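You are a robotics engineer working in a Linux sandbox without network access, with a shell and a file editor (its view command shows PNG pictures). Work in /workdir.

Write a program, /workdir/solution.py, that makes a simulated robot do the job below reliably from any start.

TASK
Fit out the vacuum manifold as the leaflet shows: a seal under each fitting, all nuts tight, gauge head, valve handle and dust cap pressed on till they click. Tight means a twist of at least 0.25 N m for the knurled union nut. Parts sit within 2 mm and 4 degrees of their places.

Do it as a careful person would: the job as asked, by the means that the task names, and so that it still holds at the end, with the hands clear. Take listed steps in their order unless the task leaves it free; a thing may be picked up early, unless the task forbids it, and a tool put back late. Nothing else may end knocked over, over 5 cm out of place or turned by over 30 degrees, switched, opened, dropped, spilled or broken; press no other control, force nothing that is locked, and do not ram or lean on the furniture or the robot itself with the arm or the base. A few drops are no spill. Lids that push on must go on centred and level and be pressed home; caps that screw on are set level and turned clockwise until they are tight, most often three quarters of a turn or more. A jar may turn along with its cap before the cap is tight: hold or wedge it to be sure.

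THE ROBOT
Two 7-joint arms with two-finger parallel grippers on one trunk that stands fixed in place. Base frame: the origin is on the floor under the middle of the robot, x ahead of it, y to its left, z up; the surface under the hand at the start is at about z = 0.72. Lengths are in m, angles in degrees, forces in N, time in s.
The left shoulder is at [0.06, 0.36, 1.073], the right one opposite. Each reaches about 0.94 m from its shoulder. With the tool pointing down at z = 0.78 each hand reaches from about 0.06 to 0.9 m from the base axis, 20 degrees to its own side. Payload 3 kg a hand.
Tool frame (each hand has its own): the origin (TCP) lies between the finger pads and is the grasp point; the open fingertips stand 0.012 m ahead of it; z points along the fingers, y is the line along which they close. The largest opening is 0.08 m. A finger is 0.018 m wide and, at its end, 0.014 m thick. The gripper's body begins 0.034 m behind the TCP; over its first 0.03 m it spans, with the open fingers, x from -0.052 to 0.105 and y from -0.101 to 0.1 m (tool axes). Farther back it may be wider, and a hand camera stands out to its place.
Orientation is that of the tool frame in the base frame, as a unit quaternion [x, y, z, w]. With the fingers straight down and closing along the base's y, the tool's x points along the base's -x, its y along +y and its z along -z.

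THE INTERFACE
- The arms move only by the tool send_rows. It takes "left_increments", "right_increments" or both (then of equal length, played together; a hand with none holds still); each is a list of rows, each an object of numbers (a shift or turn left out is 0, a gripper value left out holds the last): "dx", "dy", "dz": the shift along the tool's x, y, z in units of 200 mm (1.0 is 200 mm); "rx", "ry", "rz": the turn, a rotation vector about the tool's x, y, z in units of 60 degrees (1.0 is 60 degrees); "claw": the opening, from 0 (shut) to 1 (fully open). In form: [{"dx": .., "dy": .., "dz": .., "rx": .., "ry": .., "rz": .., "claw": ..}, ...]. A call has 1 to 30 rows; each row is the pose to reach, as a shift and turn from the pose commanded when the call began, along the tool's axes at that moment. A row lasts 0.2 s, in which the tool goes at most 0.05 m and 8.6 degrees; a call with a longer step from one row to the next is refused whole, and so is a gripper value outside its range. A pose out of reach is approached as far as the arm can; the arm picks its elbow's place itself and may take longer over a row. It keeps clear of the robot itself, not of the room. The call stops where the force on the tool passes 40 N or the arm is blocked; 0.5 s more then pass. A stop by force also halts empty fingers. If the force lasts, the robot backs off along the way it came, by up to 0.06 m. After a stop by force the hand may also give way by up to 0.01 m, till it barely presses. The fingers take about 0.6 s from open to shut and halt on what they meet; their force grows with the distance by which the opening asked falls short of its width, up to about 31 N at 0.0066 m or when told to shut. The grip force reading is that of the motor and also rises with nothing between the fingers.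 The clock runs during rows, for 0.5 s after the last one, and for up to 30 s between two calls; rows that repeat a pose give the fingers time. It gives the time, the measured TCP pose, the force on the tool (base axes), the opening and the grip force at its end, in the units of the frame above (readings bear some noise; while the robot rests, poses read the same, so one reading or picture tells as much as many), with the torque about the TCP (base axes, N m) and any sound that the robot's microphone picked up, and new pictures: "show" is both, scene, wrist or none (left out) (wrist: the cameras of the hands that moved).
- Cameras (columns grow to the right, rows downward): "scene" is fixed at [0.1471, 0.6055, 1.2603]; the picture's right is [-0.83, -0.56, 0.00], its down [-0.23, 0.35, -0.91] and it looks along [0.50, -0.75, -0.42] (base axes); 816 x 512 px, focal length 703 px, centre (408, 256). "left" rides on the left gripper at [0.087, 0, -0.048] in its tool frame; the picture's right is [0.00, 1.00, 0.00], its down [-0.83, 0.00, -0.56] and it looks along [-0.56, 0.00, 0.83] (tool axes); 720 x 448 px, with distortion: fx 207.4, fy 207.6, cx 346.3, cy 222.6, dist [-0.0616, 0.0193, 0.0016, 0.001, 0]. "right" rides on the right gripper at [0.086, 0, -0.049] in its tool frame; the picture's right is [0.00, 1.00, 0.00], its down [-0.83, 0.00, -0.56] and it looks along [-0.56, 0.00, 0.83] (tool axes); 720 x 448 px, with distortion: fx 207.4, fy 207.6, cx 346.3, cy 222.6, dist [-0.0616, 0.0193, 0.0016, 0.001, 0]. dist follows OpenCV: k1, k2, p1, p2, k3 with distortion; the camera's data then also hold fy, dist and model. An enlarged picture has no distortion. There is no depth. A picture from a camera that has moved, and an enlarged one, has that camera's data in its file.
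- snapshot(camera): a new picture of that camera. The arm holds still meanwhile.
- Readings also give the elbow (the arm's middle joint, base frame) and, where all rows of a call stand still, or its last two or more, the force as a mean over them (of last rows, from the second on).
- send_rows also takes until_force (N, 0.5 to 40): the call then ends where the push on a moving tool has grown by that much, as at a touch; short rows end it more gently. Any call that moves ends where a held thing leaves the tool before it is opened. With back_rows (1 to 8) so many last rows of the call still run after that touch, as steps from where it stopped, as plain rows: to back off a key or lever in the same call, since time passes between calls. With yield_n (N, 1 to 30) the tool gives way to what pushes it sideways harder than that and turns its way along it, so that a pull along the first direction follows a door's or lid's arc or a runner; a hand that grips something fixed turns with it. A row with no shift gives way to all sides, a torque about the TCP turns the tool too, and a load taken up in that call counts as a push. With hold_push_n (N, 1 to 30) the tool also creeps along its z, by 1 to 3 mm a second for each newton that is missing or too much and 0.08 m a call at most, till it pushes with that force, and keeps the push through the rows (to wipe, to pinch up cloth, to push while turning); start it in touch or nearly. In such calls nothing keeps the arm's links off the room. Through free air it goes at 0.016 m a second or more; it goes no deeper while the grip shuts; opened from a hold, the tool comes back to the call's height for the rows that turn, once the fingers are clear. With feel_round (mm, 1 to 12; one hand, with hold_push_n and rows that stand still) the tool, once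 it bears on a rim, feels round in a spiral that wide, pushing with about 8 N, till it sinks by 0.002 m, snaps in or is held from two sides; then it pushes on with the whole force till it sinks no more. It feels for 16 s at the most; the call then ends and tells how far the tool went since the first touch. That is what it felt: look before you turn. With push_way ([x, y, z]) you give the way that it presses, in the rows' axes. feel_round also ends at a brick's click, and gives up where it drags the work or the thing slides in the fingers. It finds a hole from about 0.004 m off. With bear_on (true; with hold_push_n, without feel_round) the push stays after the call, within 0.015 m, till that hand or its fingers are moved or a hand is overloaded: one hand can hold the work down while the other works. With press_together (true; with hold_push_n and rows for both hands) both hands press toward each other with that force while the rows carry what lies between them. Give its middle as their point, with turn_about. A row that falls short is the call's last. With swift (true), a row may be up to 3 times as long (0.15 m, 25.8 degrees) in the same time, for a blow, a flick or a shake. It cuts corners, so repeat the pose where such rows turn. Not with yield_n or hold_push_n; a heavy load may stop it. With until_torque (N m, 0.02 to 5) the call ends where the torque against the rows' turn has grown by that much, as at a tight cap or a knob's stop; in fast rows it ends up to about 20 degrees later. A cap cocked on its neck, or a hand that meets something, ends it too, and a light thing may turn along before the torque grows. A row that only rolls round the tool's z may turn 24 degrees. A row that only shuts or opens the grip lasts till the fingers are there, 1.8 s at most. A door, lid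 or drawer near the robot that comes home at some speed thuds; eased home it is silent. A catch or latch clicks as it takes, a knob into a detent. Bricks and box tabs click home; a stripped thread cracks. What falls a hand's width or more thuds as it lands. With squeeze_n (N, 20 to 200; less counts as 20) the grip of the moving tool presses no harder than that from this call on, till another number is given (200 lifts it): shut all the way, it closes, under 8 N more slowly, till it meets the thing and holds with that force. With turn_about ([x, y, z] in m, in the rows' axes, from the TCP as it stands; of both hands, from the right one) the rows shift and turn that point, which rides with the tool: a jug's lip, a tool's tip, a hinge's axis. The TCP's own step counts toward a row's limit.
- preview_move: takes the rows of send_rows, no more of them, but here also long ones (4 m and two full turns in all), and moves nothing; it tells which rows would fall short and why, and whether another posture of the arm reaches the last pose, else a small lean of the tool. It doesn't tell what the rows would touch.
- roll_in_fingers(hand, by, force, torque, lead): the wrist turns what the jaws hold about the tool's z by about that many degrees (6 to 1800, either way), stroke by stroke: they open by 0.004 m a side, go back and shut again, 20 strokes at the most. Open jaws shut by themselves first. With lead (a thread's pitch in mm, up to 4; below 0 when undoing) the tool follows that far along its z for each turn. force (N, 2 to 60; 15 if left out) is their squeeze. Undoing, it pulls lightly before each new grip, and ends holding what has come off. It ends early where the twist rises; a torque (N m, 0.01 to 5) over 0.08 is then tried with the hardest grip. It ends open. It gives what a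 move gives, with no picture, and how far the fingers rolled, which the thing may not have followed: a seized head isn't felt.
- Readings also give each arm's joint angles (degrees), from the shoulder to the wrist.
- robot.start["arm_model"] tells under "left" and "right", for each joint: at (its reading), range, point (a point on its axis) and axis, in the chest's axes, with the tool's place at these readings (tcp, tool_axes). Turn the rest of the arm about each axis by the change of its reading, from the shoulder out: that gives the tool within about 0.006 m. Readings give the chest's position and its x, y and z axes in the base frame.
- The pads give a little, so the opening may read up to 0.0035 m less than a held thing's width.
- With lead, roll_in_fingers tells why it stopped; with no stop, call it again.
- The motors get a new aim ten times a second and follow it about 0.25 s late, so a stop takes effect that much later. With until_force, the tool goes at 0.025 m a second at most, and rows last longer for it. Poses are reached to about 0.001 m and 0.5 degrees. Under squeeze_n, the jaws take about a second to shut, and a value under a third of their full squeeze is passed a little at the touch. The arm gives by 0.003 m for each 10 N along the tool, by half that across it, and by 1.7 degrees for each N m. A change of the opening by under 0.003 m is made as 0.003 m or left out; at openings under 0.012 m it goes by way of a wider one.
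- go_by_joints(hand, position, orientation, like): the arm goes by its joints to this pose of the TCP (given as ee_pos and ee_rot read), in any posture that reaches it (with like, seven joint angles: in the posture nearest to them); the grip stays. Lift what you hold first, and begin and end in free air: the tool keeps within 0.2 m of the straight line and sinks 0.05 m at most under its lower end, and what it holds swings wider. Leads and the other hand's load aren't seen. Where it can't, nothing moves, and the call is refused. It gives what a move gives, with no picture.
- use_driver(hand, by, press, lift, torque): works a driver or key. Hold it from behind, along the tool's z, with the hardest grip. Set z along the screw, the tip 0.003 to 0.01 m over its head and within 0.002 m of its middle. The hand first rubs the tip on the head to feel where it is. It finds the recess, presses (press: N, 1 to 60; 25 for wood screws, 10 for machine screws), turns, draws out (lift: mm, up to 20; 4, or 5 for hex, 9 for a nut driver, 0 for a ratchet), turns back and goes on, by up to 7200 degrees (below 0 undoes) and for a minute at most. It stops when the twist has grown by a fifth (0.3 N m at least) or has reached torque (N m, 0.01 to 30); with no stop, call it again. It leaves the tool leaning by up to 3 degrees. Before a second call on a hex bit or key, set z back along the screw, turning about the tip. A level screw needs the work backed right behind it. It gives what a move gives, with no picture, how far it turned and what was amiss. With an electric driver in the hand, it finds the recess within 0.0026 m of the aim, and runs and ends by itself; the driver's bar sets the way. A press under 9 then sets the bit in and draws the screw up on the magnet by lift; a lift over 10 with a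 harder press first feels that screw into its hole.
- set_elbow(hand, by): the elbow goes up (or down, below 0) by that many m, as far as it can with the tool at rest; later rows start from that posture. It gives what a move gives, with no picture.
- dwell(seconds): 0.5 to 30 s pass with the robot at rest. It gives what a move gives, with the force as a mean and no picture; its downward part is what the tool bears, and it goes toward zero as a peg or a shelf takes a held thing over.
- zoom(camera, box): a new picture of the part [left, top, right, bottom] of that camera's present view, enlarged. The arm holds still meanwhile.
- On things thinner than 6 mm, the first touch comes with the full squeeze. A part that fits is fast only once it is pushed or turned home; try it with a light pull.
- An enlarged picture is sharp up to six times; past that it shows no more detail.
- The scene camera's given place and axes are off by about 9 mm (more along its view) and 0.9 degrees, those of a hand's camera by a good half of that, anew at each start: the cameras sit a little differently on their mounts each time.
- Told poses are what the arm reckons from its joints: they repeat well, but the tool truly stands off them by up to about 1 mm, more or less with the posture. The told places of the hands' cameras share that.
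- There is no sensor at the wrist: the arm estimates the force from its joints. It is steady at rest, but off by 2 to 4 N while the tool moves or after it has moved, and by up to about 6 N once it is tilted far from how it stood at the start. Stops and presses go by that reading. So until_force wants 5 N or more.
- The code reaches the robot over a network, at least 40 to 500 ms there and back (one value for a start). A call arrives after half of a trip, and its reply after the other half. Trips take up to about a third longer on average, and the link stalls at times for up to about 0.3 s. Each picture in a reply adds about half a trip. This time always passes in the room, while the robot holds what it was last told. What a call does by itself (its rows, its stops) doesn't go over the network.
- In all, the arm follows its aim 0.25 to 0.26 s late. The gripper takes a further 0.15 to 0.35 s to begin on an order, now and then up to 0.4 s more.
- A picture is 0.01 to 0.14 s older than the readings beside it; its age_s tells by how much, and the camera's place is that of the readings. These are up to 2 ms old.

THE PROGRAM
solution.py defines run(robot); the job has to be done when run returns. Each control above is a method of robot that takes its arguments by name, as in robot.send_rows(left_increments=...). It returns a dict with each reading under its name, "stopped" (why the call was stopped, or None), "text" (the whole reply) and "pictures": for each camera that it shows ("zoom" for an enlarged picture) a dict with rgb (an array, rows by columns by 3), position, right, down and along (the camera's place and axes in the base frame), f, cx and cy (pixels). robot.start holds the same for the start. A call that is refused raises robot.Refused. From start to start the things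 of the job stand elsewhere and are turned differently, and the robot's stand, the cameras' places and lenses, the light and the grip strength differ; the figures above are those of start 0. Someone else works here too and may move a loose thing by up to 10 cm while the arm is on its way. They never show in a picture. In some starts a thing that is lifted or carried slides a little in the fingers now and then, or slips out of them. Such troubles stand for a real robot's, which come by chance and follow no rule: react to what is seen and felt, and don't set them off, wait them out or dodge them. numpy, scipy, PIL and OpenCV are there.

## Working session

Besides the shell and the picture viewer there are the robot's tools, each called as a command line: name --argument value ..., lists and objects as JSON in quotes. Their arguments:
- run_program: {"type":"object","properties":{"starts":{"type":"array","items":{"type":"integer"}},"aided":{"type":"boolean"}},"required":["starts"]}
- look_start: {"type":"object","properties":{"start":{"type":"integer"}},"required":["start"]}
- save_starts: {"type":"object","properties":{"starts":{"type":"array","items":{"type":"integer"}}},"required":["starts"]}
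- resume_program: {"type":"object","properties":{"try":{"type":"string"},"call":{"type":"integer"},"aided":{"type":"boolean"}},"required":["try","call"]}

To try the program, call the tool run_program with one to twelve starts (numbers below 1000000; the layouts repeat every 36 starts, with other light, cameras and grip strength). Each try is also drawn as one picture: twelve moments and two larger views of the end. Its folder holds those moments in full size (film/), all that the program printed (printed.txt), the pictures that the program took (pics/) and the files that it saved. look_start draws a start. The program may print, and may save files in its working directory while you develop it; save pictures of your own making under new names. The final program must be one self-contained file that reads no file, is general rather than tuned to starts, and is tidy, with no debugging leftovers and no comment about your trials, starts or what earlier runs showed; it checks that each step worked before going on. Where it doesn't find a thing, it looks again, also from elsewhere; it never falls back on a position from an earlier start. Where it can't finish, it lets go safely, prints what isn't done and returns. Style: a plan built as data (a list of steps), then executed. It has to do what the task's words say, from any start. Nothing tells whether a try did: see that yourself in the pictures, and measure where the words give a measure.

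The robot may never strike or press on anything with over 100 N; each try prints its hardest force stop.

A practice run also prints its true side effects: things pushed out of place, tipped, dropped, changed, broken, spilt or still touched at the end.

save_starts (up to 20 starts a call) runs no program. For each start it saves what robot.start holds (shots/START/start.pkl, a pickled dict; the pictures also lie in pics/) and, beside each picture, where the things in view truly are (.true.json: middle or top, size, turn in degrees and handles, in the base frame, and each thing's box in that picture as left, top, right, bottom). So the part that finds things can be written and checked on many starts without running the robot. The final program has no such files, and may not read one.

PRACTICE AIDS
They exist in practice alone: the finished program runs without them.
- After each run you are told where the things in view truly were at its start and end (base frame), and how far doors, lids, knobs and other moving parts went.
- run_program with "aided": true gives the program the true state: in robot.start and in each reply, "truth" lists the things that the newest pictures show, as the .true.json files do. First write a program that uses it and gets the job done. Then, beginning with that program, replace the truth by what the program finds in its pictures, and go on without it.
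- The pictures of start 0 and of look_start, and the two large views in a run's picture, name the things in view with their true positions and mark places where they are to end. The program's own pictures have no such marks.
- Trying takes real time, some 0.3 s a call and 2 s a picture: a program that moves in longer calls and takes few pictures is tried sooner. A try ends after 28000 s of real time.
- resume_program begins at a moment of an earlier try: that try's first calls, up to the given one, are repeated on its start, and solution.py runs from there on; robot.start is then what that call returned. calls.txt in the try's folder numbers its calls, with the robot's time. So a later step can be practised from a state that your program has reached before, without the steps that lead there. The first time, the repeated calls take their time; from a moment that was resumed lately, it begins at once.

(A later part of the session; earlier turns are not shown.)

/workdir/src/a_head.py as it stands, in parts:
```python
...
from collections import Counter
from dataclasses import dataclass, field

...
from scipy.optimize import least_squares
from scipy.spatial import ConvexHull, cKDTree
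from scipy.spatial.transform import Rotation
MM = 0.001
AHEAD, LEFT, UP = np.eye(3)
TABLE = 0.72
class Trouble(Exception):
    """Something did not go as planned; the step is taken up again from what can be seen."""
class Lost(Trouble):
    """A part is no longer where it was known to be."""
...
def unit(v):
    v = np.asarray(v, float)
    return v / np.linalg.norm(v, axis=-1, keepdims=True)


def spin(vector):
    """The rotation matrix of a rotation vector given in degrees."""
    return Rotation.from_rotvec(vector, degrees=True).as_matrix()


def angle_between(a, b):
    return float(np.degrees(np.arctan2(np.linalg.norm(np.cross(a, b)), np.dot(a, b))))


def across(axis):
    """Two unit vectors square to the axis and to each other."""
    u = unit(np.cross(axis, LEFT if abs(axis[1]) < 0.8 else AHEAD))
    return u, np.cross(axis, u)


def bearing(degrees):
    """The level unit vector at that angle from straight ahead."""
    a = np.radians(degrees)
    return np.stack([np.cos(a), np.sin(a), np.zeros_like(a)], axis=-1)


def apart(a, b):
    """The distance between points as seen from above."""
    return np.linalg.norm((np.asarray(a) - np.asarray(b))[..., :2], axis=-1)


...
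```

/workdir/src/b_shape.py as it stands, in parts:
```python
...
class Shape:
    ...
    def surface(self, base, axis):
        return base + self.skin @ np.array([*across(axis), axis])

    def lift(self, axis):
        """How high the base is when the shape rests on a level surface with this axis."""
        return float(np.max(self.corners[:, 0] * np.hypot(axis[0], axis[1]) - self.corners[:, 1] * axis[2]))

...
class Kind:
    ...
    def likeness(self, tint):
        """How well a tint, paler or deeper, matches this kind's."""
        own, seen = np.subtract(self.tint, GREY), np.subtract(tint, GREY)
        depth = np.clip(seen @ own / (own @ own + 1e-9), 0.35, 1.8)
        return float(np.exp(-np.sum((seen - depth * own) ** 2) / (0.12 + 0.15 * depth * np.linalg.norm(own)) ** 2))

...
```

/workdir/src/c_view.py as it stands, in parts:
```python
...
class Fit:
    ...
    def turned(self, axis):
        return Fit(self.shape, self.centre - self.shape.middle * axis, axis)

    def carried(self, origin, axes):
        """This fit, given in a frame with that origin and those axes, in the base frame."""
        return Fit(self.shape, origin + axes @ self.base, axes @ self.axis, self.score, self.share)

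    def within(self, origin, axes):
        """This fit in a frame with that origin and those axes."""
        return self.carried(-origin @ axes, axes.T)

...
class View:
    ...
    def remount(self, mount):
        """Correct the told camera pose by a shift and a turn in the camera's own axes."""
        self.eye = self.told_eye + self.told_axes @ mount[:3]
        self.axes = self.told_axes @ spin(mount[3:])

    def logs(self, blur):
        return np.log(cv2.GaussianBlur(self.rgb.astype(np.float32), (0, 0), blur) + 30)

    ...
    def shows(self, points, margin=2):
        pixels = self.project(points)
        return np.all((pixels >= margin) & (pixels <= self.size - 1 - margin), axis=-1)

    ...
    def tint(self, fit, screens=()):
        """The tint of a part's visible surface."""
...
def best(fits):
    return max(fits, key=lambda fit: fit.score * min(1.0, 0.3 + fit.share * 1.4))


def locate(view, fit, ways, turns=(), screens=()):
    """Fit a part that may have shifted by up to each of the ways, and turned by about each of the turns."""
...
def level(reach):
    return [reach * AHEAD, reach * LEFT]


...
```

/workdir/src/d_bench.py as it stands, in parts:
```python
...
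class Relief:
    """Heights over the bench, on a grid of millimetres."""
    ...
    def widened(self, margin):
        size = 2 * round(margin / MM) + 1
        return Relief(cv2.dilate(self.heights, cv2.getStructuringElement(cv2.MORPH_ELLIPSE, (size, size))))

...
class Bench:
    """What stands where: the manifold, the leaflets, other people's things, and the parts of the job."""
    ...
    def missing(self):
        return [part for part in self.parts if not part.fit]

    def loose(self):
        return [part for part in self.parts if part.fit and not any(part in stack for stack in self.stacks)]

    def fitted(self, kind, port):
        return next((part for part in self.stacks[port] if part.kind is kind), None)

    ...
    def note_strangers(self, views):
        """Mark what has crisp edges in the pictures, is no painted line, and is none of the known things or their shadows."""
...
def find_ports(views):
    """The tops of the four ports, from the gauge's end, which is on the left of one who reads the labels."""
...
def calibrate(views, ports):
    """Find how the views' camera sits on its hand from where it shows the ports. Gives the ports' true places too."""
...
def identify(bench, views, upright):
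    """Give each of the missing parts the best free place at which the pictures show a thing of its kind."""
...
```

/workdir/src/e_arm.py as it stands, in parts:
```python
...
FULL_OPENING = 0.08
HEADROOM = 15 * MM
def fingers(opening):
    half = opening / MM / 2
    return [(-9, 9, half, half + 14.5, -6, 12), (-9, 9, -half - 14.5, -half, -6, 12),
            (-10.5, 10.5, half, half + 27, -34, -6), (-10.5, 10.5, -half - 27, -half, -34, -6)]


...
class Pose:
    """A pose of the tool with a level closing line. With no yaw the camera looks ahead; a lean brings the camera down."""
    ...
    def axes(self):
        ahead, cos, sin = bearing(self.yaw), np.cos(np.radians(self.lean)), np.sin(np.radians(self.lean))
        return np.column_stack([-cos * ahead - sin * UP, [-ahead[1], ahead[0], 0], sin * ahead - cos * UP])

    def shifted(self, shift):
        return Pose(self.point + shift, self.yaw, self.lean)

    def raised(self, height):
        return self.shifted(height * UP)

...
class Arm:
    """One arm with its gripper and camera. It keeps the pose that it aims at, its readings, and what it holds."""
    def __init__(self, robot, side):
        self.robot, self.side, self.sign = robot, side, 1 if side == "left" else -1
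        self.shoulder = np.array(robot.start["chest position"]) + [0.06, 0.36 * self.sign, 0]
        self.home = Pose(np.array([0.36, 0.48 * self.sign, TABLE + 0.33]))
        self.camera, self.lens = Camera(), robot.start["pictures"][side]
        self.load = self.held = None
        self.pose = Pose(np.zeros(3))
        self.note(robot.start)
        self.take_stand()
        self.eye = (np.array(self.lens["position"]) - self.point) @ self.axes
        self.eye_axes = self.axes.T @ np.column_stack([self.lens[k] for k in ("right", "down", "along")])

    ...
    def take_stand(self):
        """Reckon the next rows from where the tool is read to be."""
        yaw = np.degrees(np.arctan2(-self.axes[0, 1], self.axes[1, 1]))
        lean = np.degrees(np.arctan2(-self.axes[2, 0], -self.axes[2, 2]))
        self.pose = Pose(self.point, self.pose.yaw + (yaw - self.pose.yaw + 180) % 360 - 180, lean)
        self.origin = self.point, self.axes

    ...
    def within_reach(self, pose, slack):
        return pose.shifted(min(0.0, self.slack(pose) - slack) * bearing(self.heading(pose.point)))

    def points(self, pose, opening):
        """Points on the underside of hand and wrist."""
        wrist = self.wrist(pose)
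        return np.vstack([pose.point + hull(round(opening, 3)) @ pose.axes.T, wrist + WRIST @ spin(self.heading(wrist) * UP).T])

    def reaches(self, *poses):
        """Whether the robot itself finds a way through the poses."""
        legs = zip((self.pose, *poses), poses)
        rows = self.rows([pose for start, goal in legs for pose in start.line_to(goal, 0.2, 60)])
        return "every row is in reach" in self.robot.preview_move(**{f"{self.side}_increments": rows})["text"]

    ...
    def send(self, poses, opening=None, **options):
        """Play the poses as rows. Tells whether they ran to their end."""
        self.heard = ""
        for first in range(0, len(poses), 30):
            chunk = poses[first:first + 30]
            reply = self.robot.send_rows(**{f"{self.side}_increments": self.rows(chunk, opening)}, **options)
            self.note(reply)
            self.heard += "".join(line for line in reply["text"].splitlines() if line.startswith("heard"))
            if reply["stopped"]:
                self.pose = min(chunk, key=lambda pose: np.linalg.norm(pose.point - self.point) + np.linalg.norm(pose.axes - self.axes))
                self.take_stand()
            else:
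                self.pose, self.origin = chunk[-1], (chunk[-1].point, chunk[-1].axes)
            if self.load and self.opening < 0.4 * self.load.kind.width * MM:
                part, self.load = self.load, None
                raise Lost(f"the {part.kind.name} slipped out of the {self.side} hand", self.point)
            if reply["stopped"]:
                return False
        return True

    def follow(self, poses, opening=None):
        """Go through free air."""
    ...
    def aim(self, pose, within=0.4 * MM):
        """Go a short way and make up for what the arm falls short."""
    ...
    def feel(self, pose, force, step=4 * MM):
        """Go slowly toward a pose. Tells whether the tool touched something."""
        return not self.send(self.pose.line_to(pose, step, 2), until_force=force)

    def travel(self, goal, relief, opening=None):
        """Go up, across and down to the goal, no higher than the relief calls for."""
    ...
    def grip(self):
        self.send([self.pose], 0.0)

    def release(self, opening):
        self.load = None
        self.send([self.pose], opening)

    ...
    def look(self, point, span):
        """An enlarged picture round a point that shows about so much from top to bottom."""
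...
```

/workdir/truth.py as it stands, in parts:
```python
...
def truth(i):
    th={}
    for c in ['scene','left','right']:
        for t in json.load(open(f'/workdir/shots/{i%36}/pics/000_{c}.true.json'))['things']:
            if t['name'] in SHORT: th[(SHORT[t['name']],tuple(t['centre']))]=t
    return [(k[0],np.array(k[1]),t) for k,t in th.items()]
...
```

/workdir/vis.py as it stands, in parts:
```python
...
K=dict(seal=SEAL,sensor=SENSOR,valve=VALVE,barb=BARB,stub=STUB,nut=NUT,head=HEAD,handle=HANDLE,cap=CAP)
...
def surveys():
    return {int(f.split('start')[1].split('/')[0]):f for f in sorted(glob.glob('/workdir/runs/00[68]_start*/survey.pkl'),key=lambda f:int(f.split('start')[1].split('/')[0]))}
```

```bash
cd /workdir; python3 - <<'EOF'
p='/workdir/src/e_arm.py'; s=open(p).read()
s=s.replace('''            self.heard += "".join(line for line in reply["text"].splitlines() if line.startswith("heard"))
''','''            self.clicked |= "snap" in str(reply.get("heard"))
''').replace('''        self.heard = ""
''','').replace('''        self.load = self.held = None
''','''        self.load = self.held = None  # the part in the fingers, and its fit in the tool's frame
        self.clicked = False
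''')
open(p,'w').write(s)
EOF
cat > src/f_choice.py <<'EOF'


# ---------------------------------------------------------------- choosing poses

YAWS = np.arange(-240.0, 241, 10)
LEANS = (0, 10, -10, 20, -20, 28, -28, 36, -36, -44)
PAD_SPOTS = [np.array([x, 0, z]) * MM for z in (3, 6, 9) for x in (0, 3, -3, 6, -6)]
DETOUR_COST = 1.5


@dataclass
class Choice:
    cost: float
    arm: Arm
    pose: Pose
    opening: float
    held: Fit = None
    rest: Fit = None  # how the part comes to rest, if it is put down on the table


def cheapest(choices):
    return min(filter(None, choices), key=lambda choice: choice.cost, default=None)


def upright_lean(held):
    """The lean of the tool at which a held part stands upright."""
    return float(np.degrees(np.arctan2(-held.axis[0], -held.axis[2])))


class Room:
    """The room for a hand at some things of its own: it may come close to those, and keeps a margin from the others."""

    GRADES = ((1.5 * MM, 3 * MM, 1.5), (4 * MM, 5 * MM, 0.4), (9 * MM, 5 * MM, 0.0))  # margin, play of each finger, cost

    def __init__(self, others, own=(), whim=0.0):
        close = Relief(fits=own).widened(MM).heights
        wide = [(others.widened(margin).heights, margin) for margin, _, _ in self.GRADES]
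        self.reliefs = [Relief(np.maximum(close, heights + (heights > TABLE + MM) * margin / 2)) for heights, margin in wide]
        self.whim, self.dice = whim, np.random.default_rng(round(1000 * whim))

    def strain(self, arm, pose):
        """What a pose costs for being awkward."""
        slack, twist = arm.slack(pose), arm.twist(pose)
        if slack < 2 * MM or twist > 150:
            return np.inf
        return (abs(pose.lean) / 25 + abs(pose.yaw) / 600 + 0.4 * (twist / 150) ** 4 + 0.6 * max(0.0, 1 - slack / 0.02)
                + self.whim * self.dice.random())

    def grade(self, arm, pose, width):
        """What a pose costs for being cramped, and the opening that there is room for."""
        found = np.inf, None
        for relief, (_, play, cost) in zip(self.reliefs, self.GRADES):
            if relief.gap(arm.points(pose, width + 2 * play)) < 1.5 * MM:
                break
            found = cost, width + 2 * play
        return found

    def pose_for(self, arm, held, centre, lean, width, yaws=YAWS):
        """The best pose with this lean that has a held part's centre at a point."""
        poses = [Pose(centre - Pose(centre, yaw, lean).axes @ held.centre, yaw, lean) for yaw in yaws]
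        found = None
        for strain, pose in sorted(((self.strain(arm, pose), pose) for pose in poses), key=lambda pair: pair[0]):
            if strain >= (found.cost if found else np.inf):
                break
            cost, opening = self.grade(arm, pose, width)
            found = cheapest([found, opening and Choice(strain + cost, arm, pose, opening, held)])
        return found

    def seating(self, arm, kind, held, seat, spare=2 * MM, yaws=YAWS):
        """The best pose that has a held part on its seat, but for a last bit to spare."""
        lean = upright_lean(held)
        found = abs(lean) < 37 and self.pose_for(arm, held, seat.centre + spare * UP, lean, kind.width * MM, yaws)
        return replace(found, pose=found.pose.raised(-spare)) if found else None

    def setting_down(self, arm, kind, held, spot):
        """The best pose that stands a held part on a spot of the table or, if the wrist cannot, lays it there."""
        choices = []
        for tilt in (0, kind.lying, -kind.lying):
            wanted = (upright_lean(held) + tilt + 180) % 360 - 180
            lean = float(np.clip(wanted, -44, 30))
            axis = Pose(spot, 0, lean).axes @ held.axis
            centre = spot + (kind.shape.lift(axis) + kind.shape.middle * axis[2] + 2 * MM) * UP
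            found = abs(lean - wanted) < 17 and self.pose_for(arm, held, centre, lean, kind.width * MM)
            if found:
                axis = unit(Pose(spot, found.pose.yaw, wanted).axes @ held.axis) if tilt else UP
                rest = Fit(kind.shape, spot + kind.shape.lift(axis) * UP - kind.shape.middle * axis * [1, 1, 0], axis)
                cost = found.cost + DETOUR_COST * (1 + 2 * bool(tilt)) + abs(lean - wanted) / 10
                choices.append(replace(found, cost=cost, pose=found.pose.raised(-2 * MM), rest=rest))
        return cheapest(choices)


def grips(part):
    """The ways to hold a part, the plainest first: a cost, the part in the tool's frame, the lean and the yaws that give it."""
    axis, groups = np.sign(part.fit.axis[2]) * UP, [YAWS]
    if abs(part.fit.axis[2]) < 0.985:
        axis = part.fit.axis
        heading = np.degrees(np.arctan2(axis[1], axis[0]))
        groups = [heading + np.array([-360, 0, 360]), heading + np.array([-180, 180])]
    found = []
    for yaws, lean, (rank, hold), spot in itertools.product(groups, LEANS, enumerate(part.kind.holds), PAD_SPOTS):
        along = axis @ Pose(spot, yaws[0], lean).axes
        cost = 0.1 * rank + 12 * (spot[0] / 0.03) ** 2 + 25 * (spot[2] - 3 * MM)
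        found.append((cost, Fit(part.kind.shape, spot - hold * MM * along, along), lean, yaws))
    return sorted(found, key=lambda grip: grip[0] + abs(grip[2]) / 25)


def carries(arms, part, room, endings):
    """Ways to take a part and get rid of it again, the best first. Each ending gives a choice for an arm and a grip, or None."""
    found = []
    for cost, held, lean, yaws in grips(part):
        if len(found) > 4 and cost + abs(lean) / 25 > found[0][0]:
            break
        for arm in arms:
            take = room.pose_for(arm, held, part.fit.centre, lean, part.kind.width * MM, yaws)
            give = take and cheapest(ending(arm, held) for ending in endings)
            if give:
                found.append((cost + take.cost + give.cost, take, give))
                found.sort(key=lambda way: way[0])
    return found


def sweeps(arms, room, nut, top):
    """The runs of poses in which a hand can turn a nut clockwise with its palm over the fitting's top, the best first."""
    found = []
    for arm, lean in itertools.product(arms, LEANS[:7]):
        slant = np.radians(abs(lean))
        tips = max(nut.base[2] + 14 * MM, top + (6 * np.tan(slant) - 46 / np.cos(slant) - 0.5) * MM)
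        middle = np.array([*nut.base[:2], tips])
        poses = [Pose(middle - 12 * MM * Pose(middle, yaw, lean).axes[:, 2], yaw, lean) for yaw in np.arange(240.0, -241, -6)]
        free = [arm.slack(pose) > 4 * MM and arm.twist(pose) < 135 and room.grade(arm, pose, NUT.width * MM)[0] < 1 for pose in poses]
        for usable, group in itertools.groupby(zip(free, poses), key=lambda pair: pair[0]):
            run = [pose for _, pose in group]
            if usable and len(run) > 6:
                found.append((abs(lean) / 10 + 40 / len(run), arm, run))
    return [(arm, run) for _, arm, run in sorted(found, key=lambda way: way[0])]
EOF
cat > src/g_job.py <<'EOF'


# ---------------------------------------------------------------- the job

TILES = [np.array([x, y, TABLE]) for y, xs in ((-0.5, (0.45, 0.65, 0.87)), (-0.19, (0.87, 0.65, 0.45)), (0.12, (0.45, 0.65, 0.87)))
         for x in xs]
SURE = 0.3            # the score at which a close fit is believed
TIGHT = 0.33          # N m
LABELS = ("GAUGE", "VENT", "PUMP", "SPARE")


class Job:
    def __init__(self, robot):
        self.arms = self.right, self.left = Arm(robot, "right"), Arm(robot, "left")
        self.bench = self.table = None
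        self.suspect = None  # where a part was last lost
        self.whim = 0.0      # grows with each failure of a step, so that it is tried another way

    # Getting about

    def overhead(self):
        if self.bench:
            return self.bench.relief().widened(HEADROOM)
        return Relief(np.full(Relief.SIZE, TABLE + 0.2))

    def park(self, arm):
        if np.linalg.norm(arm.pose.point - arm.home.point) > 0.02:
            arm.travel(arm.home, self.overhead())

    def bring(self, arm, pose, opening=None):
        self.park(self.left if arm is self.right else self.right)
        arm.travel(pose, self.overhead(), opening)

    def bring_over(self, arm, point, height, turn):
        """Bring a hand's camera to where it sees a point well."""
        yaw = turn + (arm.heading(point) if turn % 180 else 0)
        pose = arm.within_reach(Pose(point + height * UP - 0.025 * bearing(yaw), yaw), 0.02)
        self.bring(arm, pose.raised(max(0.0, HEADROOM - self.overhead().gap(arm.points(pose, FULL_OPENING)))), FULL_OPENING)

    def overlook(self, spots, turn=0):
        """Pictures of the table round the spots, from high up."""
        views = []
        for spot in spots:
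            arm = self.left if spot[1] > 0.05 else self.right
            self.bring_over(arm, spot, 0.33, -turn * arm.sign)
            views.append(arm.look(spot, 0.4))
        return views

    # Finding things

    def survey(self):
        """Find the manifold, learn how the cameras sit, and find the parts."""
        views = self.overlook([tile + self.whim * np.array([-0.1, 0.1, 0]) for tile in TILES])
        for arm in self.arms:
            arm.camera.table = np.median([view.logs(1.0)[::4, ::4] for view in views if view.camera is arm.camera], axis=(0, 1, 2))
        ports = find_ports([view for view in views if view.camera is self.right.camera])
        if ports is None:
            raise Trouble("the manifold is not to be seen")
        self.bench = Bench(ports, views)
        for arm, pair in ((self.left, ports[:2]), (self.right, ports[1:3])):
            close = []
            for height, turn in ((0.17, 1), (0.09, -70), (0.09, 1), (0.09, 70)):
                self.bring_over(arm, pair.mean(axis=0), height, turn)
                close.append(arm.look(pair.mean(axis=0), 0.13))
            ports = calibrate(close, ports)
        for view in views:
            view.remount(view.camera.mount)
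        self.bench = Bench(ports, views)
        self.recognise(views)
        self.bench.note_strangers(views)
        self.table = Delaunay([point[:2] for point in (*ports, *(part.fit.base for part in self.bench.loose()))])

    def recognise(self, views):
        for upright in (True, True, False):
            if self.bench.missing():
                identify(self.bench, views, upright)

    def search(self):
        """Look for what is missing: round the place where it was lost, then all over, each from two sides."""
        near = [] if self.suspect is None else [self.suspect]
        for spots, turn in ((near, 0), (near, 180), (TILES, 0), (TILES, 180)):
            if spots and self.bench.missing():
                views = self.overlook(spots, turn)
                self.recheck(views)
                self.recognise(views)
        self.bench.mistaken *= not self.bench.missing()
        self.suspect = None

    def recheck(self, views):
        """Forget the places of loose parts that the pictures no longer show there."""
        for part in self.bench.loose():
            showing = [view for view in views if view.shows(part.fit.centre, 30)]
            screens = [self.bench.relief([part], strange=0).screen]
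            fits = [locate(view, part.fit, level(3 * MM), screens=screens) for view in showing]
            if fits and max(fit.share for fit in fits) > 0.6 and best(fits).score < 0.22:
                part.fit = None

    def inspect(self, arm, part):
        """Look closely at a loose part."""
        shape, old = part.kind.shape, part.fit
        view = arm.look(old.centre, max(2 * shape.radius, shape.height) + 30 * MM)
        screens = [self.bench.relief([part], strange=0).screen]
        fit = locate(view, old, level(10 * MM), [] if abs(old.axis[2]) > 0.985 else [8 * UP], screens)
        free = locate(view, fit, [*level(2 * MM), 3 * MM * UP], 4 * np.array(across(fit.axis)), screens)
        fit = free if free.score > 1.25 * fit.score else fit
        if fit.score < SURE or part.kind.likeness(view.tint(fit, screens)) < 0.2:
            self.bench.mistaken.append(old)
            part.fit = None
            raise Lost(f"the {part.kind.name} is not where it was", old.centre)
        part.fit = fit

    def measure_load(self, arm):
        """See how the held part sits in the fingers."""
        shape, (x, y, z) = arm.held.shape, arm.axes.T
        guess = arm.held.carried(arm.point, arm.axes)
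        view = arm.look(guess.centre, np.hypot(2 * shape.radius, shape.height) + 12 * MM)
        fit = locate(view, guess, [4 * MM * x, 0.7 * MM * y, 4 * MM * z], [2.5 * y])
        for turn in (0, -12, 12, -24, 24):
            if fit.score < SURE + 0.1:
                fit = best([fit, locate(view, guess.turned(spin(turn * y) @ guess.axis), [12 * MM * x, MM * y, 12 * MM * z], [4 * y])])
        if fit.score < SURE:
            raise Trouble(f"the {arm.load.kind.name} is not to be made out in the fingers")
        arm.held = fit.within(arm.point, arm.axes)
        return fit

    def confirm(self, arm, port):
        """See that the topmost part on a port sits where it should. If not, it counts as loose or lost."""
        stack = self.bench.stacks[port]
        part = stack.pop()
        seat = part.fit
        view = arm.look(seat.centre, np.hypot(2 * seat.shape.radius, seat.shape.height) + 20 * MM)
        screens = [self.bench.pile(port).screen, self.bench.relief([*stack, part], strange=0).screen]
        fit = locate(view, seat, [*level(1.5 * MM), 5 * MM * UP], [2.5 * AHEAD, 2.5 * LEFT], screens)
        if fit.score < SURE:
            part.fit, part.fast = None, False
            raise Lost(f"the {part.kind.name} is not on port {LABELS[port]}", seat.base)
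        if np.linalg.norm(fit.centre - seat.centre) > 2.5 * MM or angle_between(fit.axis, UP) > 4:
            part.fit, part.fast = fit, False
            raise Trouble(f"the {part.kind.name} sits askew on port {LABELS[port]}")
        stack.append(part)

    # Carrying things

    def room_at(self, part, strange=0.075, more=()):
        own = [part] + [other for stack in self.bench.stacks for other in stack if apart(other.fit.base, part.fit.base) < 0.02]
        return Room(self.bench.relief(own, strange, more), [other.fit for other in own], self.whim)

    def room_on(self, port, coming, leaving=()):
        stack = self.bench.stacks[port]
        return Room(self.bench.relief([*stack, *leaving]), [part.fit for part in stack] + coming, self.whim)

    def free_spot(self, near, leaving=()):
        """A spot of the table in easy reach of both hands, with room round it."""
        grid = Relief.grid(5).astype(float)
        taken = self.bench.relief(leaving).heights[::5, ::5] > TABLE + MM
        room = cv2.distanceTransform((~taken).astype(np.uint8), cv2.DIST_L2, 5) * 5 * MM
        strain = sum(np.maximum(np.abs(apart(grid, arm.shoulder) - 0.58) - 0.17, 0) for arm in self.arms)
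        cramp = np.maximum(0.14 - (grid - self.bench.ports[0]) @ self.bench.front, 0)
        worth = np.minimum(room, 0.08) - strain - cramp - 0.05 * apart(grid, near) - (self.table.find_simplex(grid[..., :2]) < 0)
        return grid[np.unravel_index(worth.argmax(), worth.shape)]

    def plan_carry(self, part, port=None):
        """How to take a part, and how to put it on a port or else aside. None if no hand gets at it."""
        spot = self.free_spot(part.fit.base, [part])
        aside = Room(self.bench.relief([part]), whim=self.whim)
        endings = [lambda arm, held: aside.setting_down(arm, part.kind, held, spot)]
        if port is not None:
            seat = self.bench.seat(part.kind, port)
            room = self.room_on(port, [seat], [part])
            endings.append(lambda arm, held: room.seating(arm, part.kind, held, seat))
        for strange in (0.075, 0.02):
            for _, take, give in carries(self.arms, part, self.room_at(part, strange), endings)[:12]:
                self.park(self.left if take.arm is self.right else self.right)
                if take.arm.reaches(take.pose.raised(0.1), take.pose, give.pose):
                    return take, give
        return None

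    def pick(self, part, take):
        arm, planned = take.arm, part.fit
        top = planned.shape.surface(planned.base, planned.axis)[:, 2].max()
        hover = top + 12 * MM - arm.points(take.pose, take.opening)[:, 2].min()
        self.bring(arm, take.pose.raised(hover), take.opening)
        self.inspect(arm, part)
        if np.linalg.norm(part.fit.centre - planned.centre) > 4 * MM or angle_between(part.fit.axis, planned.axis) > 10:
            raise Trouble(f"the {part.kind.name} lies otherwise than it seemed")
        pose = take.pose.shifted(part.fit.centre - planned.centre)
        arm.aim(pose.raised(hover), 0.7 * MM)
        if arm.feel(pose, 10) and arm.point[2] > pose.point[2] + 2 * MM:
            self.suspect = np.array([*pose.point[:2], TABLE])
            part.fit = None
            raise Trouble(f"something is in the way of the {part.kind.name}")
        arm.aim(pose, 0.7 * MM)
        arm.grip()
        arm.held, part.fit = part.fit.within(arm.point, arm.axes), None
        if not -6 < arm.opening / MM - part.kind.width < 4:
            arm.release(take.opening)
            raise Lost(f"the fingers did not close on the {part.kind.name}", pose.point)
        arm.held = Fit(arm.held.shape, arm.held.base - arm.held.centre[1] * LEFT, unit(arm.held.axis * [1, 0, 1]))
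        arm.load = part
        arm.follow([pose.raised(8 * MM)])

    def set_down(self, arm, give):
        part = arm.load
        self.bring(arm, give.pose.raised(20 * MM))
        arm.feel(give.pose.raised(-6 * MM), 7, 2 * MM)
        arm.release(give.opening)
        part.fit = give.rest
        arm.follow([arm.pose.raised(20 * MM)])

    def line_up(self, arm, port, room, give, hover):
        """Look at the held part and at what it goes on, and give the pose that seats it."""
        kind, stack = arm.load.kind, self.bench.stacks[port]
        for _ in range(3):
            held = self.measure_load(arm)
            pile = self.bench.pile(port)
            view = arm.look(pile.base + max(0.0, pile.shape.height - 22 * MM) * UP, pile.shape.height + 40 * MM)
            pile = locate(view, pile, level(3 * MM), screens=[held.screen, self.bench.relief(stack, strange=0).screen])
            if pile.score < SURE:
                self.doubted = port
                raise Trouble(f"port {LABELS[port]} is not as it was left")
            seat = Fit(kind.shape, pile.base + kind.seat * MM * UP, UP)
            before, give = give, (room.seating(arm, kind, arm.held, seat, 4 * MM, [give.pose.yaw])
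                                  or room.seating(arm, kind, arm.held, seat, 4 * MM))
            if not give:
                raise Trouble(f"the {kind.name} has shifted too far in the fingers")
            if abs(give.pose.lean - before.pose.lean) + abs(give.pose.yaw - before.pose.yaw) < 5:
                break
            self.bring(arm, give.pose.raised(hover))
        return give

    def mount(self, arm, port, give):
        """Lower the held part onto a port."""
        part, seat = arm.load, self.bench.seat(arm.load.kind, port)
        clear = PORT_TOP + self.bench.pile(port).shape.height - seat.base[2]
        room = self.room_on(port, [seat])
        if apart(arm.point, seat.base) > 0.15:
            self.bring(arm, give.pose.shifted(0.08 * self.bench.front + (clear + 12 * MM) * UP))
        self.bring(arm, give.pose.raised(clear + 12 * MM))
        arm.clicked = False
        for _ in range(4):
            give = self.line_up(arm, port, room, give, clear + 12 * MM)
            arm.follow([give.pose.raised(clear + 7 * MM)])
            stages = np.linspace(clear + 2 * MM, 0, int(clear / 0.015) + 2)
            for height, lower in zip(stages, [*stages[1:-1], -4 * MM]):
                arm.aim(give.pose.raised(height))
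                if arm.feel(give.pose.raised(lower), 9, 2.5 * MM):
                    break
            if arm.point[2] < give.pose.point[2] + 2.6 * MM:
                break
            arm.follow([give.pose.raised(clear + 12 * MM)])
        else:
            raise Trouble(f"the {part.kind.name} does not go onto port {LABELS[port]}")
        arm.release(give.opening)
        part.fast = arm.clicked
        part.fit = self.bench.seat(part.kind, port, part.fast)
        self.bench.stacks[port].append(part)
        arm.follow([give.pose.raised(25 * MM)])
        self.confirm(arm, port)

    def move(self, part, port=None):
        """Carry a part to a port, or to a better place from which to do so. Tells whether a hand got at it."""
        take, give = self.plan_carry(part, port) or (None, None)
        if take:
            self.pick(part, take)
            if give.rest:
                self.set_down(take.arm, give)
            else:
                self.mount(take.arm, port, give)
        return bool(take)

    # The steps

    def clear_way(self):
        """Bring forward the parts that the fitted manifold would shut off."""
        full = [self.bench.seat(kind, port) for port, kinds in enumerate(PILES) for kind in kinds[:3]]
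        for part in self.bench.loose():
            if part.kind is not SEAL and (part.fit.base - self.bench.ports[0]) @ self.bench.front < 0.12:
                now, later = (carries(self.arms, part, self.room_at(part, 0.02, more), [lambda arm, held: Choice(0, arm, None, 0)])
                              for more in ([], full))
                if now and (not later or later[0][0] > now[0][0] + DETOUR_COST):
                    self.move(part)

    def set_on(self, kind, port):
        if self.suspect is not None or not any(part.kind is kind for part in self.bench.loose()):
            self.search()
        parts = sorted((part for part in self.bench.loose() if part.kind is kind), key=lambda part: -part.fit.base @ self.bench.along)
        if not parts:
            raise Trouble(f"no {kind.name} is to be seen")
        if not any(self.move(part, port) for part in parts):
            neighbours = [other for other in self.bench.loose() if other.kind is not kind and apart(other.fit.base, parts[0].fit.base) < 0.11]
            if not any(self.move(other) for other in sorted(neighbours, key=lambda other: apart(other.fit.base, parts[0].fit.base))):
                raise Trouble(f"no hand gets at the {kind.name}")

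    def tighten(self, kind, port):
        nut, seat = self.bench.fitted(kind, port), self.bench.seat(kind, port, True)
        ways = sweeps(self.arms, Room(self.bench.relief(self.bench.stacks[port])), seat, PORT_TOP + self.bench.pile(port).shape.height)
        arm, run = next(((arm, run) for arm, run in ways if arm.reaches(run[0], run[len(run) // 2], run[-1])), (None, None))
        if not arm:
            raise Trouble(f"no hand can turn the nut on port {LABELS[port]}")
        opening = (kind.width + 10) * MM
        stroke = run if run[0].lean else run[::3]
        self.bring(arm, run[0].raised(12 * MM), opening)
        if arm.feel(run[0], 12) and arm.point[2] > run[0].point[2] + 2 * MM:
            raise Trouble(f"something is in the way of the nut on port {LABELS[port]}")
        for _ in range(int(1400 / (stroke[0].yaw - stroke[-1].yaw)) + 2):
            arm.aim(run[0], 0.7 * MM)
            arm.grip()
            arm.send(stroke, until_torque=0.6)
            loaded = arm.torque[2]
            arm.release(opening)
            if loaded - arm.torque[2] > TIGHT:
                break
            arm.send([arm.pose] + [pose for pose in stroke[::-1] if pose.yaw > arm.pose.yaw])
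        else:
            raise Trouble(f"the nut on port {LABELS[port]} does not get tight")
        nut.fit, nut.fast = seat, True
        arm.follow([arm.pose.raised(20 * MM)])
        self.confirm(arm, port)

    def press(self, kind, port):
        part = self.bench.fitted(kind, port)
        room, choices = self.room_on(port, []), []
        for arm, lean in itertools.product(self.arms, LEANS[:7]):
            axis = UP @ Pose(UP, 0, lean).axes
            held = Fit(kind.shape, np.array([9 * np.sign(lean), 0, 12]) * MM - (kind.shape.height + 3 * MM) * axis, axis)
            choices.append(room.pose_for(arm, held, part.fit.centre, lean, 0.0))
        push = cheapest(choices)
        if not push:
            raise Trouble(f"no hand can press the {kind.name}")
        arm = push.arm
        self.bring(arm, push.pose.raised(10 * MM), 0.0)
        arm.aim(push.pose)
        arm.clicked = False
        arm.feel(push.pose.raised(-0.03), 33, 1.2 * MM)
        arm.follow([push.pose.raised(20 * MM)], 0.05)
        if not arm.clicked:
            raise Trouble(f"the {kind.name} did not click")
        part.fit, part.fast = self.bench.seat(kind, port, True), True
        self.confirm(arm, port)

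    def recover(self):
        """Empty the hands and take them up out of the work."""
        for arm in self.arms:
            arm.take_stand()
            if arm.load:
                spot = self.free_spot(arm.point)
                give = Room(self.bench.relief()).setting_down(arm, arm.load.kind, arm.held, spot)
                self.set_down(arm, give)


# ---------------------------------------------------------------- the plan

PILES = ((SEAL, SENSOR, NUT, HEAD), (SEAL, VALVE, NUT, HANDLE), (SEAL, BARB, NUT, CAP), (SEAL, STUB, NUT))


@dataclass(eq=False)
class Step:
    text: str
    action: callable
    kind: Kind = None
    port: int = None
    tried: bool = False

    def done(self, job):
        if self.kind is None:
            return self.tried
        part = job.bench and job.bench.fitted(self.kind, self.port)
        return bool(part) and (part.fast or self.action is Job.set_on)

    def do(self, job):
        self.action(job, *(() if self.kind is None else (self.kind, self.port)))
        self.tried = True


def plan():
    """The leaflet's steps: the seals, the fittings, the nuts, the tops."""
    steps = [Step("find the manifold and the parts", Job.survey), Step("clear the way", Job.clear_way)]
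    for layer, finish in enumerate((None, None, ("tighten", Job.tighten), ("press home", Job.press))):
        for port, pile in enumerate(PILES):
            if layer < len(pile):
                what = f"the {pile[layer].name} on port {LABELS[port]}"
                steps.append(Step(f"set {what}", Job.set_on, pile[layer], port))
                if finish:
                    steps.append(Step(f"{finish[0]} {what}", finish[1], pile[layer], port))
    return steps


def run(robot):
    job, steps, tries = Job(robot), plan(), Counter()
    while step := next((step for step in steps if not step.done(job)), None):
        tries[step] += 1
        if tries[step] > 8:
            break
        try:
            job.recover()
            job.whim = 0.2 * max(0, tries[step] - 2)
            step.do(job)
        except (Trouble, robot.Refused) as trouble:
            job.suspect = getattr(trouble, "near", job.suspect)
            print(f"Trying to {step.text}: {trouble}.")
    job.recover()
    for arm in job.arms:
        job.park(arm)
    undone = [step.text for step in steps if not step.done(job)]
    print("Not done: " + "; ".join(undone) + "." if undone else "The manifold is fitted out.")
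EOF
sed -i 's/from dataclasses import dataclass, field/from dataclasses import dataclass, field, replace/; s/from scipy.spatial import ConvexHull, cKDTree/from scipy.spatial import ConvexHull, Delaunay, cKDTree/' src/a_head.py
cat > t12.py <<'EOF'
# offline planner test from truth
from vis import *
from truth import truth
import sys
class FakeRobot:
    def __init__(s,i): s.start=pickle.load(open(f'shots/{i}/start.pkl','rb'))
Arm.reaches=lambda s,*p: True
Job.park=lambda s,a: None
def make(i):
    B=pickle.load(open(f'v/bench{i}.pkl','rb')); j=Job(FakeRobot(i)); Bench.note_leaflets=lambda s,v:None
    b=j.bench=Bench(B['P'],[]); f=B['fixed'].copy()
    m=Relief(fits=[s[0].fit for s in b.stacks]).widened(2*MM).heights>TABLE+MM
    b.fixed=np.where(m,b.fixed,f)
    for n,c,t in truth(i):
        p=next(p for p in b.missing() if p.kind is K[n]); p.fit=Fit(p.kind.shape,np.r_[c[:2],TABLE],UP)
    j.table=Delaunay([p[:2] for p in (*b.ports,*(q.fit.base for q in b.loose()))])
    return j
def desc(c): return '%s y%.0f l%.0f c%.1f'%(c.arm.side[0],c.pose.yaw,c.pose.lean,c.cost)
if __name__=='__main__':
  for i in [int(a) for a in sys.argv[1:]] or surveys():
    j=make(i); b=j.bench; out=[]; t0=time.time()
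    def move(part,port=None):
        r=j.plan_carry(part,port)
        if not r: out.append(f'[{part.kind.name} NONE]'); return False
        take,give=r; sp=take.held.base+take.held.axis*0
        if take.cost+give.cost>0.9: out.append(f'{part.kind.name.split()[-1]}{port}: {desc(take)} > {"ASIDE " if give.rest else ""}{desc(give)}')
        if give.rest: part.fit=give.rest
        else: part.fit=b.seat(part.kind,port); b.stacks[port].append(part)
        return True
    j.move=move; j.clear_way()
    for st in plan()[2:]:
        try:
            if st.action is Job.set_on:
                for k in range(4):
                    if not st.done(j): st.do(j)
            elif st.action is Job.tighten:
                seat=b.seat(NUT,st.port,True); w=sweeps(j.arms,Room(b.relief(b.stacks[st.port])),seat,PORT_TOP+b.pile(st.port).shape.height)
                out.append('T%d %s l%d %d..%d'%(st.port,w[0][0].side[0],w[0][1][0].lean,w[0][1][0].yaw,w[0][1][-1].yaw) if w else 'T NONE'); b.fitted(NUT,st.port).fit=seat
        except Trouble as e:
            out.append('FAIL '+str(e)); p=next(p for p in b.loose() if p.kind is st.kind); p.fit=b.seat(p.kind,st.port); b.stacks[st.port].append(p)
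    print(i,'%.0fs'%(time.time()-t0),b.ports[0][:2].round(3),' | '.join(out),flush=True)
EOF
timeout 550 python3 t12.py 0 1 8 34
```

```text
0 18s [ 0.775 -0.033] seal1: l y-40 l20 c0.9 > l y-30 l20 c1.2 | seal2: l y-20 l0 c0.0 > ASIDE l y-10 l0 c1.5 | barb2: l y-60 l10 c0.6 > ASIDE l y-10 l10 c1.9 | T0 r l0 204..-60 | T1 r l0 150..30 | T2 r l0 192..-72 | nut3: r y-10 l20 c1.0 > r y20 l20 c0.8 | T3 r l0 150..30
1 19s [ 0.675 -0.033] stubNone: r y0 l0 c0.0 > ASIDE r y0 l0 c1.5 | T0 r l0 204..-60 | T1 r l0 150..30 | T2 r l0 192..-72 | T3 r l0 150..30 | handle1: l y-40 l20 c0.9 > l y20 l20 c0.9Traceback (most recent call last):
  File "/workdir/t12.py", line 38, in <module>
    out.append('T%d %s l%d %d..%d'%(st.port,w[0][0].side[0],w[0][1][0].lean,w[0][1][0].yaw,w[0][1][-1].yaw) if w else 'T NONE'); b.fitted(NUT,st.port).fit=seat
                                                                                                                                 ^^^^^^^^^^^^^^^^^^^^^^^^^
AttributeError: 'NoneType' object has no attribute 'fit' and no __dict__ for setting new attributes
```

```bash
cd /workdir; python3 - <<'EOF'
p='t12.py'; s=open(p).read()
s=s.replace("""                    if not st.done(j): st.do(j)
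""","""                    if not st.done(j): st.do(j)
                if not st.done(j): raise Trouble('4 moves')
""")
open(p,'w').write(s)
EOF
(timeout 570 python3 t12.py 8 2 3 4 5 6 7 9 10 > v/o1.txt 2>&1 &) ; timeout 570 python3 t12.py 34 11 14 17 21 22 23 24 30 31; sleep 5; cat v/o1.txt
```

```text
34 65s [ 0.825 -0.033] headNone: r y0 l28 c1.9 > ASIDE r y30 l28 c2.7 | seal0: l y0 l0 c0.0 > ASIDE l y0 l0 c1.5 | seal0: l y0 l0 c0.0 > ASIDE l y0 l0 c1.5 | seal0: r y10 l10 c0.4 > r y20 l10 c0.9 | tube0: r y0 l10 c0.4 > r y20 l10 c0.8 | nut0: l y0 l0 c0.0 > ASIDE l y0 l0 c1.5 | nut0: l y0 l0 c0.0 > ASIDE l y0 l0 c1.5 | nut0: l y0 l0 c0.0 > ASIDE l y0 l0 c1.5 | nut0: l y0 l0 c0.0 > ASIDE l y0 l0 c1.5 | FAIL 4 moves | T0 l l28 0..-72 | T1 r l10 78..42 | T2 r l0 192..-72 | nut3: r y-10 l20 c1.3 > r y20 l20 c0.8 | T3 r l0 150..30 | head0: r y0 l10 c0.4 > r y20 l10 c0.7 | handle1: l y-40 l20 c1.3 > ASIDE l y0 l20 c2.3
11 11s [ 0.676 -0.132] seal1: l y-20 l28 c3.2 > ASIDE l y-10 l28 c2.7 | T0 r l0 198..-66 | T1 r l0 150..30 | T2 r l0 186..-78 | T3 r l0 150..30
14 11s [ 0.676 -0.033] seal1: l y-10 l10 c0.5 > l y0 l10 c0.4 | T0 r l0 204..-60 | T1 r l0 156..30 | T2 r l0 192..-72 | T3 r l0 150..30 | cap2: l y0 l10 c0.4 > l y-40 l10 c0.5
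17 22s [ 0.775 -0.032] seal0: l y-40 l10 c0.5 > l y-20 l10 c0.4 | [seal NONE] | FAIL no hand gets at the seal | T0 r l0 204..-60 | T1 r l0 150..30 | nut2: r y0 l20 c0.9 > r y10 l20 c0.8 | T2 r l0 192..-72 | T3 r l0 150..30 | handle1: l y0 l0 c0.0 > ASIDE l y0 l0 c1.5
21 21s [ 0.675 -0.032] [seal NONE] | [seal NONE] | [seal NONE] | seal2: r y10 l10 c0.7 > r y20 l10 c0.4 | [seal NONE] | FAIL no hand gets at the seal | barb2: l y0 l10 c0.4 > l y-40 l10 c0.6 | T0 r l0 204..-60 | T1 r l0 150..30 | T2 r l0 192..-72 | T3 r l0 150..30
22 29s [ 0.675 -0.033] [seal NONE] | [seal NONE] | nutNone: r y30 l0 c0.1 > ASIDE r y0 l0 c1.5 | seal3: r y180 l-44 c3.8 > ASIDE r y100 l30 c7.5 | seal3: r y100 l0 c0.2 > ASIDE r y0 l0 c4.5 | seal3: r y0 l0 c0.4 > ASIDE r y0 l0 c4.5 | FAIL 4 moves | T0 r l0 204..-60 | T1 r l0 150..30 | T2 r l0 192..-72 | T3 r l0 150..30
23 21s [ 0.676 -0.132] seal0: l y-60 l28 c1.2 > ASIDE l y-10 l28 c2.7 | T0 r l0 198..-66 | nut1: r y40 l20 c1.4 > r y60 l20 c0.9 | T1 r l0 150..30 | T2 r l0 186..-78 | T3 r l0 150..30
24 24s [ 0.775 -0.133] tubeNone: r y10 l10 c0.8 > ASIDE r y0 l10 c1.9 | barb2: r y10 l28 c1.7 > r y0 l28 c1.1 | T0 r l0 192..-72 | T1 r l0 156..30 | T2 r l0 180..-84 | T3 r l0 150..30
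30 23s [ 0.775 -0.033] capNone: l y0 l28 c2.0 > ASIDE l y0 l28 c2.6 | seal0: l y-30 l10 c0.5 > l y-60 l10 c0.6 | barb2: r y30 l10 c0.9 > r y0 l10 c0.4 | T0 r l0 204..-60 | T1 r l0 150..30 | T2 r l0 192..-72 | T3 r l0 150..30 | handle1: l y-50 l0 c0.5 > ASIDE l y0 l0 c1.5
31 30s [ 0.775 -0.032] seal1: l y10 l20 c0.8 > l y-30 l20 c1.2 | [seal NONE] | FAIL no hand gets at the seal | barb2: l y0 l0 c0.0 > ASIDE l y0 l0 c1.5 | T0 r l0 204..-60 | T1 r l0 150..30 | T2 r l0 192..-72 | T3 r l0 150..24 | handle1: l y-70 l20 c0.9 > l y-60 l20 c1.3 | cap2: l y-10 l10 c0.6 > ASIDE l y0 l10 c1.9
8 50s [ 0.825 -0.033] seal0: l y0 l0 c0.1 > ASIDE l y0 l0 c1.5 | seal0: r y0 l10 c0.4 > r y20 l10 c0.9 | [seal NONE] | [seal NONE] | [seal NONE] | FAIL no hand gets at the seal | tube0: r y0 l10 c0.4 > r y20 l10 c0.8 | barb2: l y0 l0 c0.0 > ASIDE l y0 l0 c1.5 | nut0: r y0 l0 c0.0 > ASIDE r y0 l0 c1.5 | nut0: r y0 l0 c0.0 > ASIDE r y0 l0 c1.5 | nut0: r y0 l0 c0.0 > ASIDE r y0 l0 c1.5 | nut0: r y0 l0 c0.0 > ASIDE r y0 l0 c1.5 | FAIL 4 moves | T0 l l28 0..-72 | T1 r l10 78..42 | T2 r l0 192..-72 | T3 r l0 150..30 | head0: r y0 l10 c0.4 > r y20 l10 c0.7 | cap2: l y0 l0 c0.0 > ASIDE l y0 l0 c1.5
2 15s [ 0.674 -0.034] seal2: l y0 l10 c0.4 > l y-40 l10 c0.7 | barb2: l y0 l10 c0.4 > l y-40 l10 c0.6 | T0 r l0 204..-60 | T1 r l0 150..30 | T2 r l0 192..-72 | T3 r l0 150..30
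3 21s [ 0.775 -0.133] seal1: l y-20 l10 c0.6 > ASIDE l y-40 l10 c2.0 | T0 r l0 192..-72 | T1 r l0 150..30 | T2 r l0 180..-84 | nut3: r y-10 l20 c1.3 > r y20 l20 c0.8 | T3 r l0 150..30 | cap2: r y30 l10 c0.9 > r y0 l10 c0.4
4 16s [ 0.776 -0.033] barb2: l y0 l0 c0.0 > ASIDE l y0 l0 c1.5 | T0 r l0 204..-60 | T1 r l0 150..30 | T2 r l0 192..-72 | T3 r l0 150..30 | head0: r y0 l10 c0.7 > r y0 l10 c0.4
5 10s [ 0.675 -0.033] T0 r l0 204..-60 | T1 r l0 150..30 | T2 r l0 192..-72 | T3 r l0 150..30
6 15s [ 0.675 -0.033] barbNone: r y0 l0 c0.0 > ASIDE r y0 l0 c1.5 | T0 r l0 204..-60 | T1 r l0 150..24 | T2 r l0 192..-72 | T3 r l0 150..24
7 13s [ 0.725 -0.033] barb2: r y40 l10 c0.6 > r y0 l10 c0.4 | T0 r l0 204..-60 | T1 r l0 150..30 | T2 r l0 192..-72 | T3 r l0 150..30 | cap2: l y0 l0 c0.0 > ASIDE l y0 l0 c1.5
9 16s [ 0.675 -0.032] barb2: r y160 l-10 c1.1 > r y0 l-10 c0.4 | T0 r l0 204..-60 | T1 r l0 150..30 | T2 r l0 192..-72 | T3 r l0 150..30
10 10s [ 0.675 -0.033] T0 r l0 204..-60 | T1 r l0 150..30 | T2 r l0 192..-72 | T3 r l0 150..30
```

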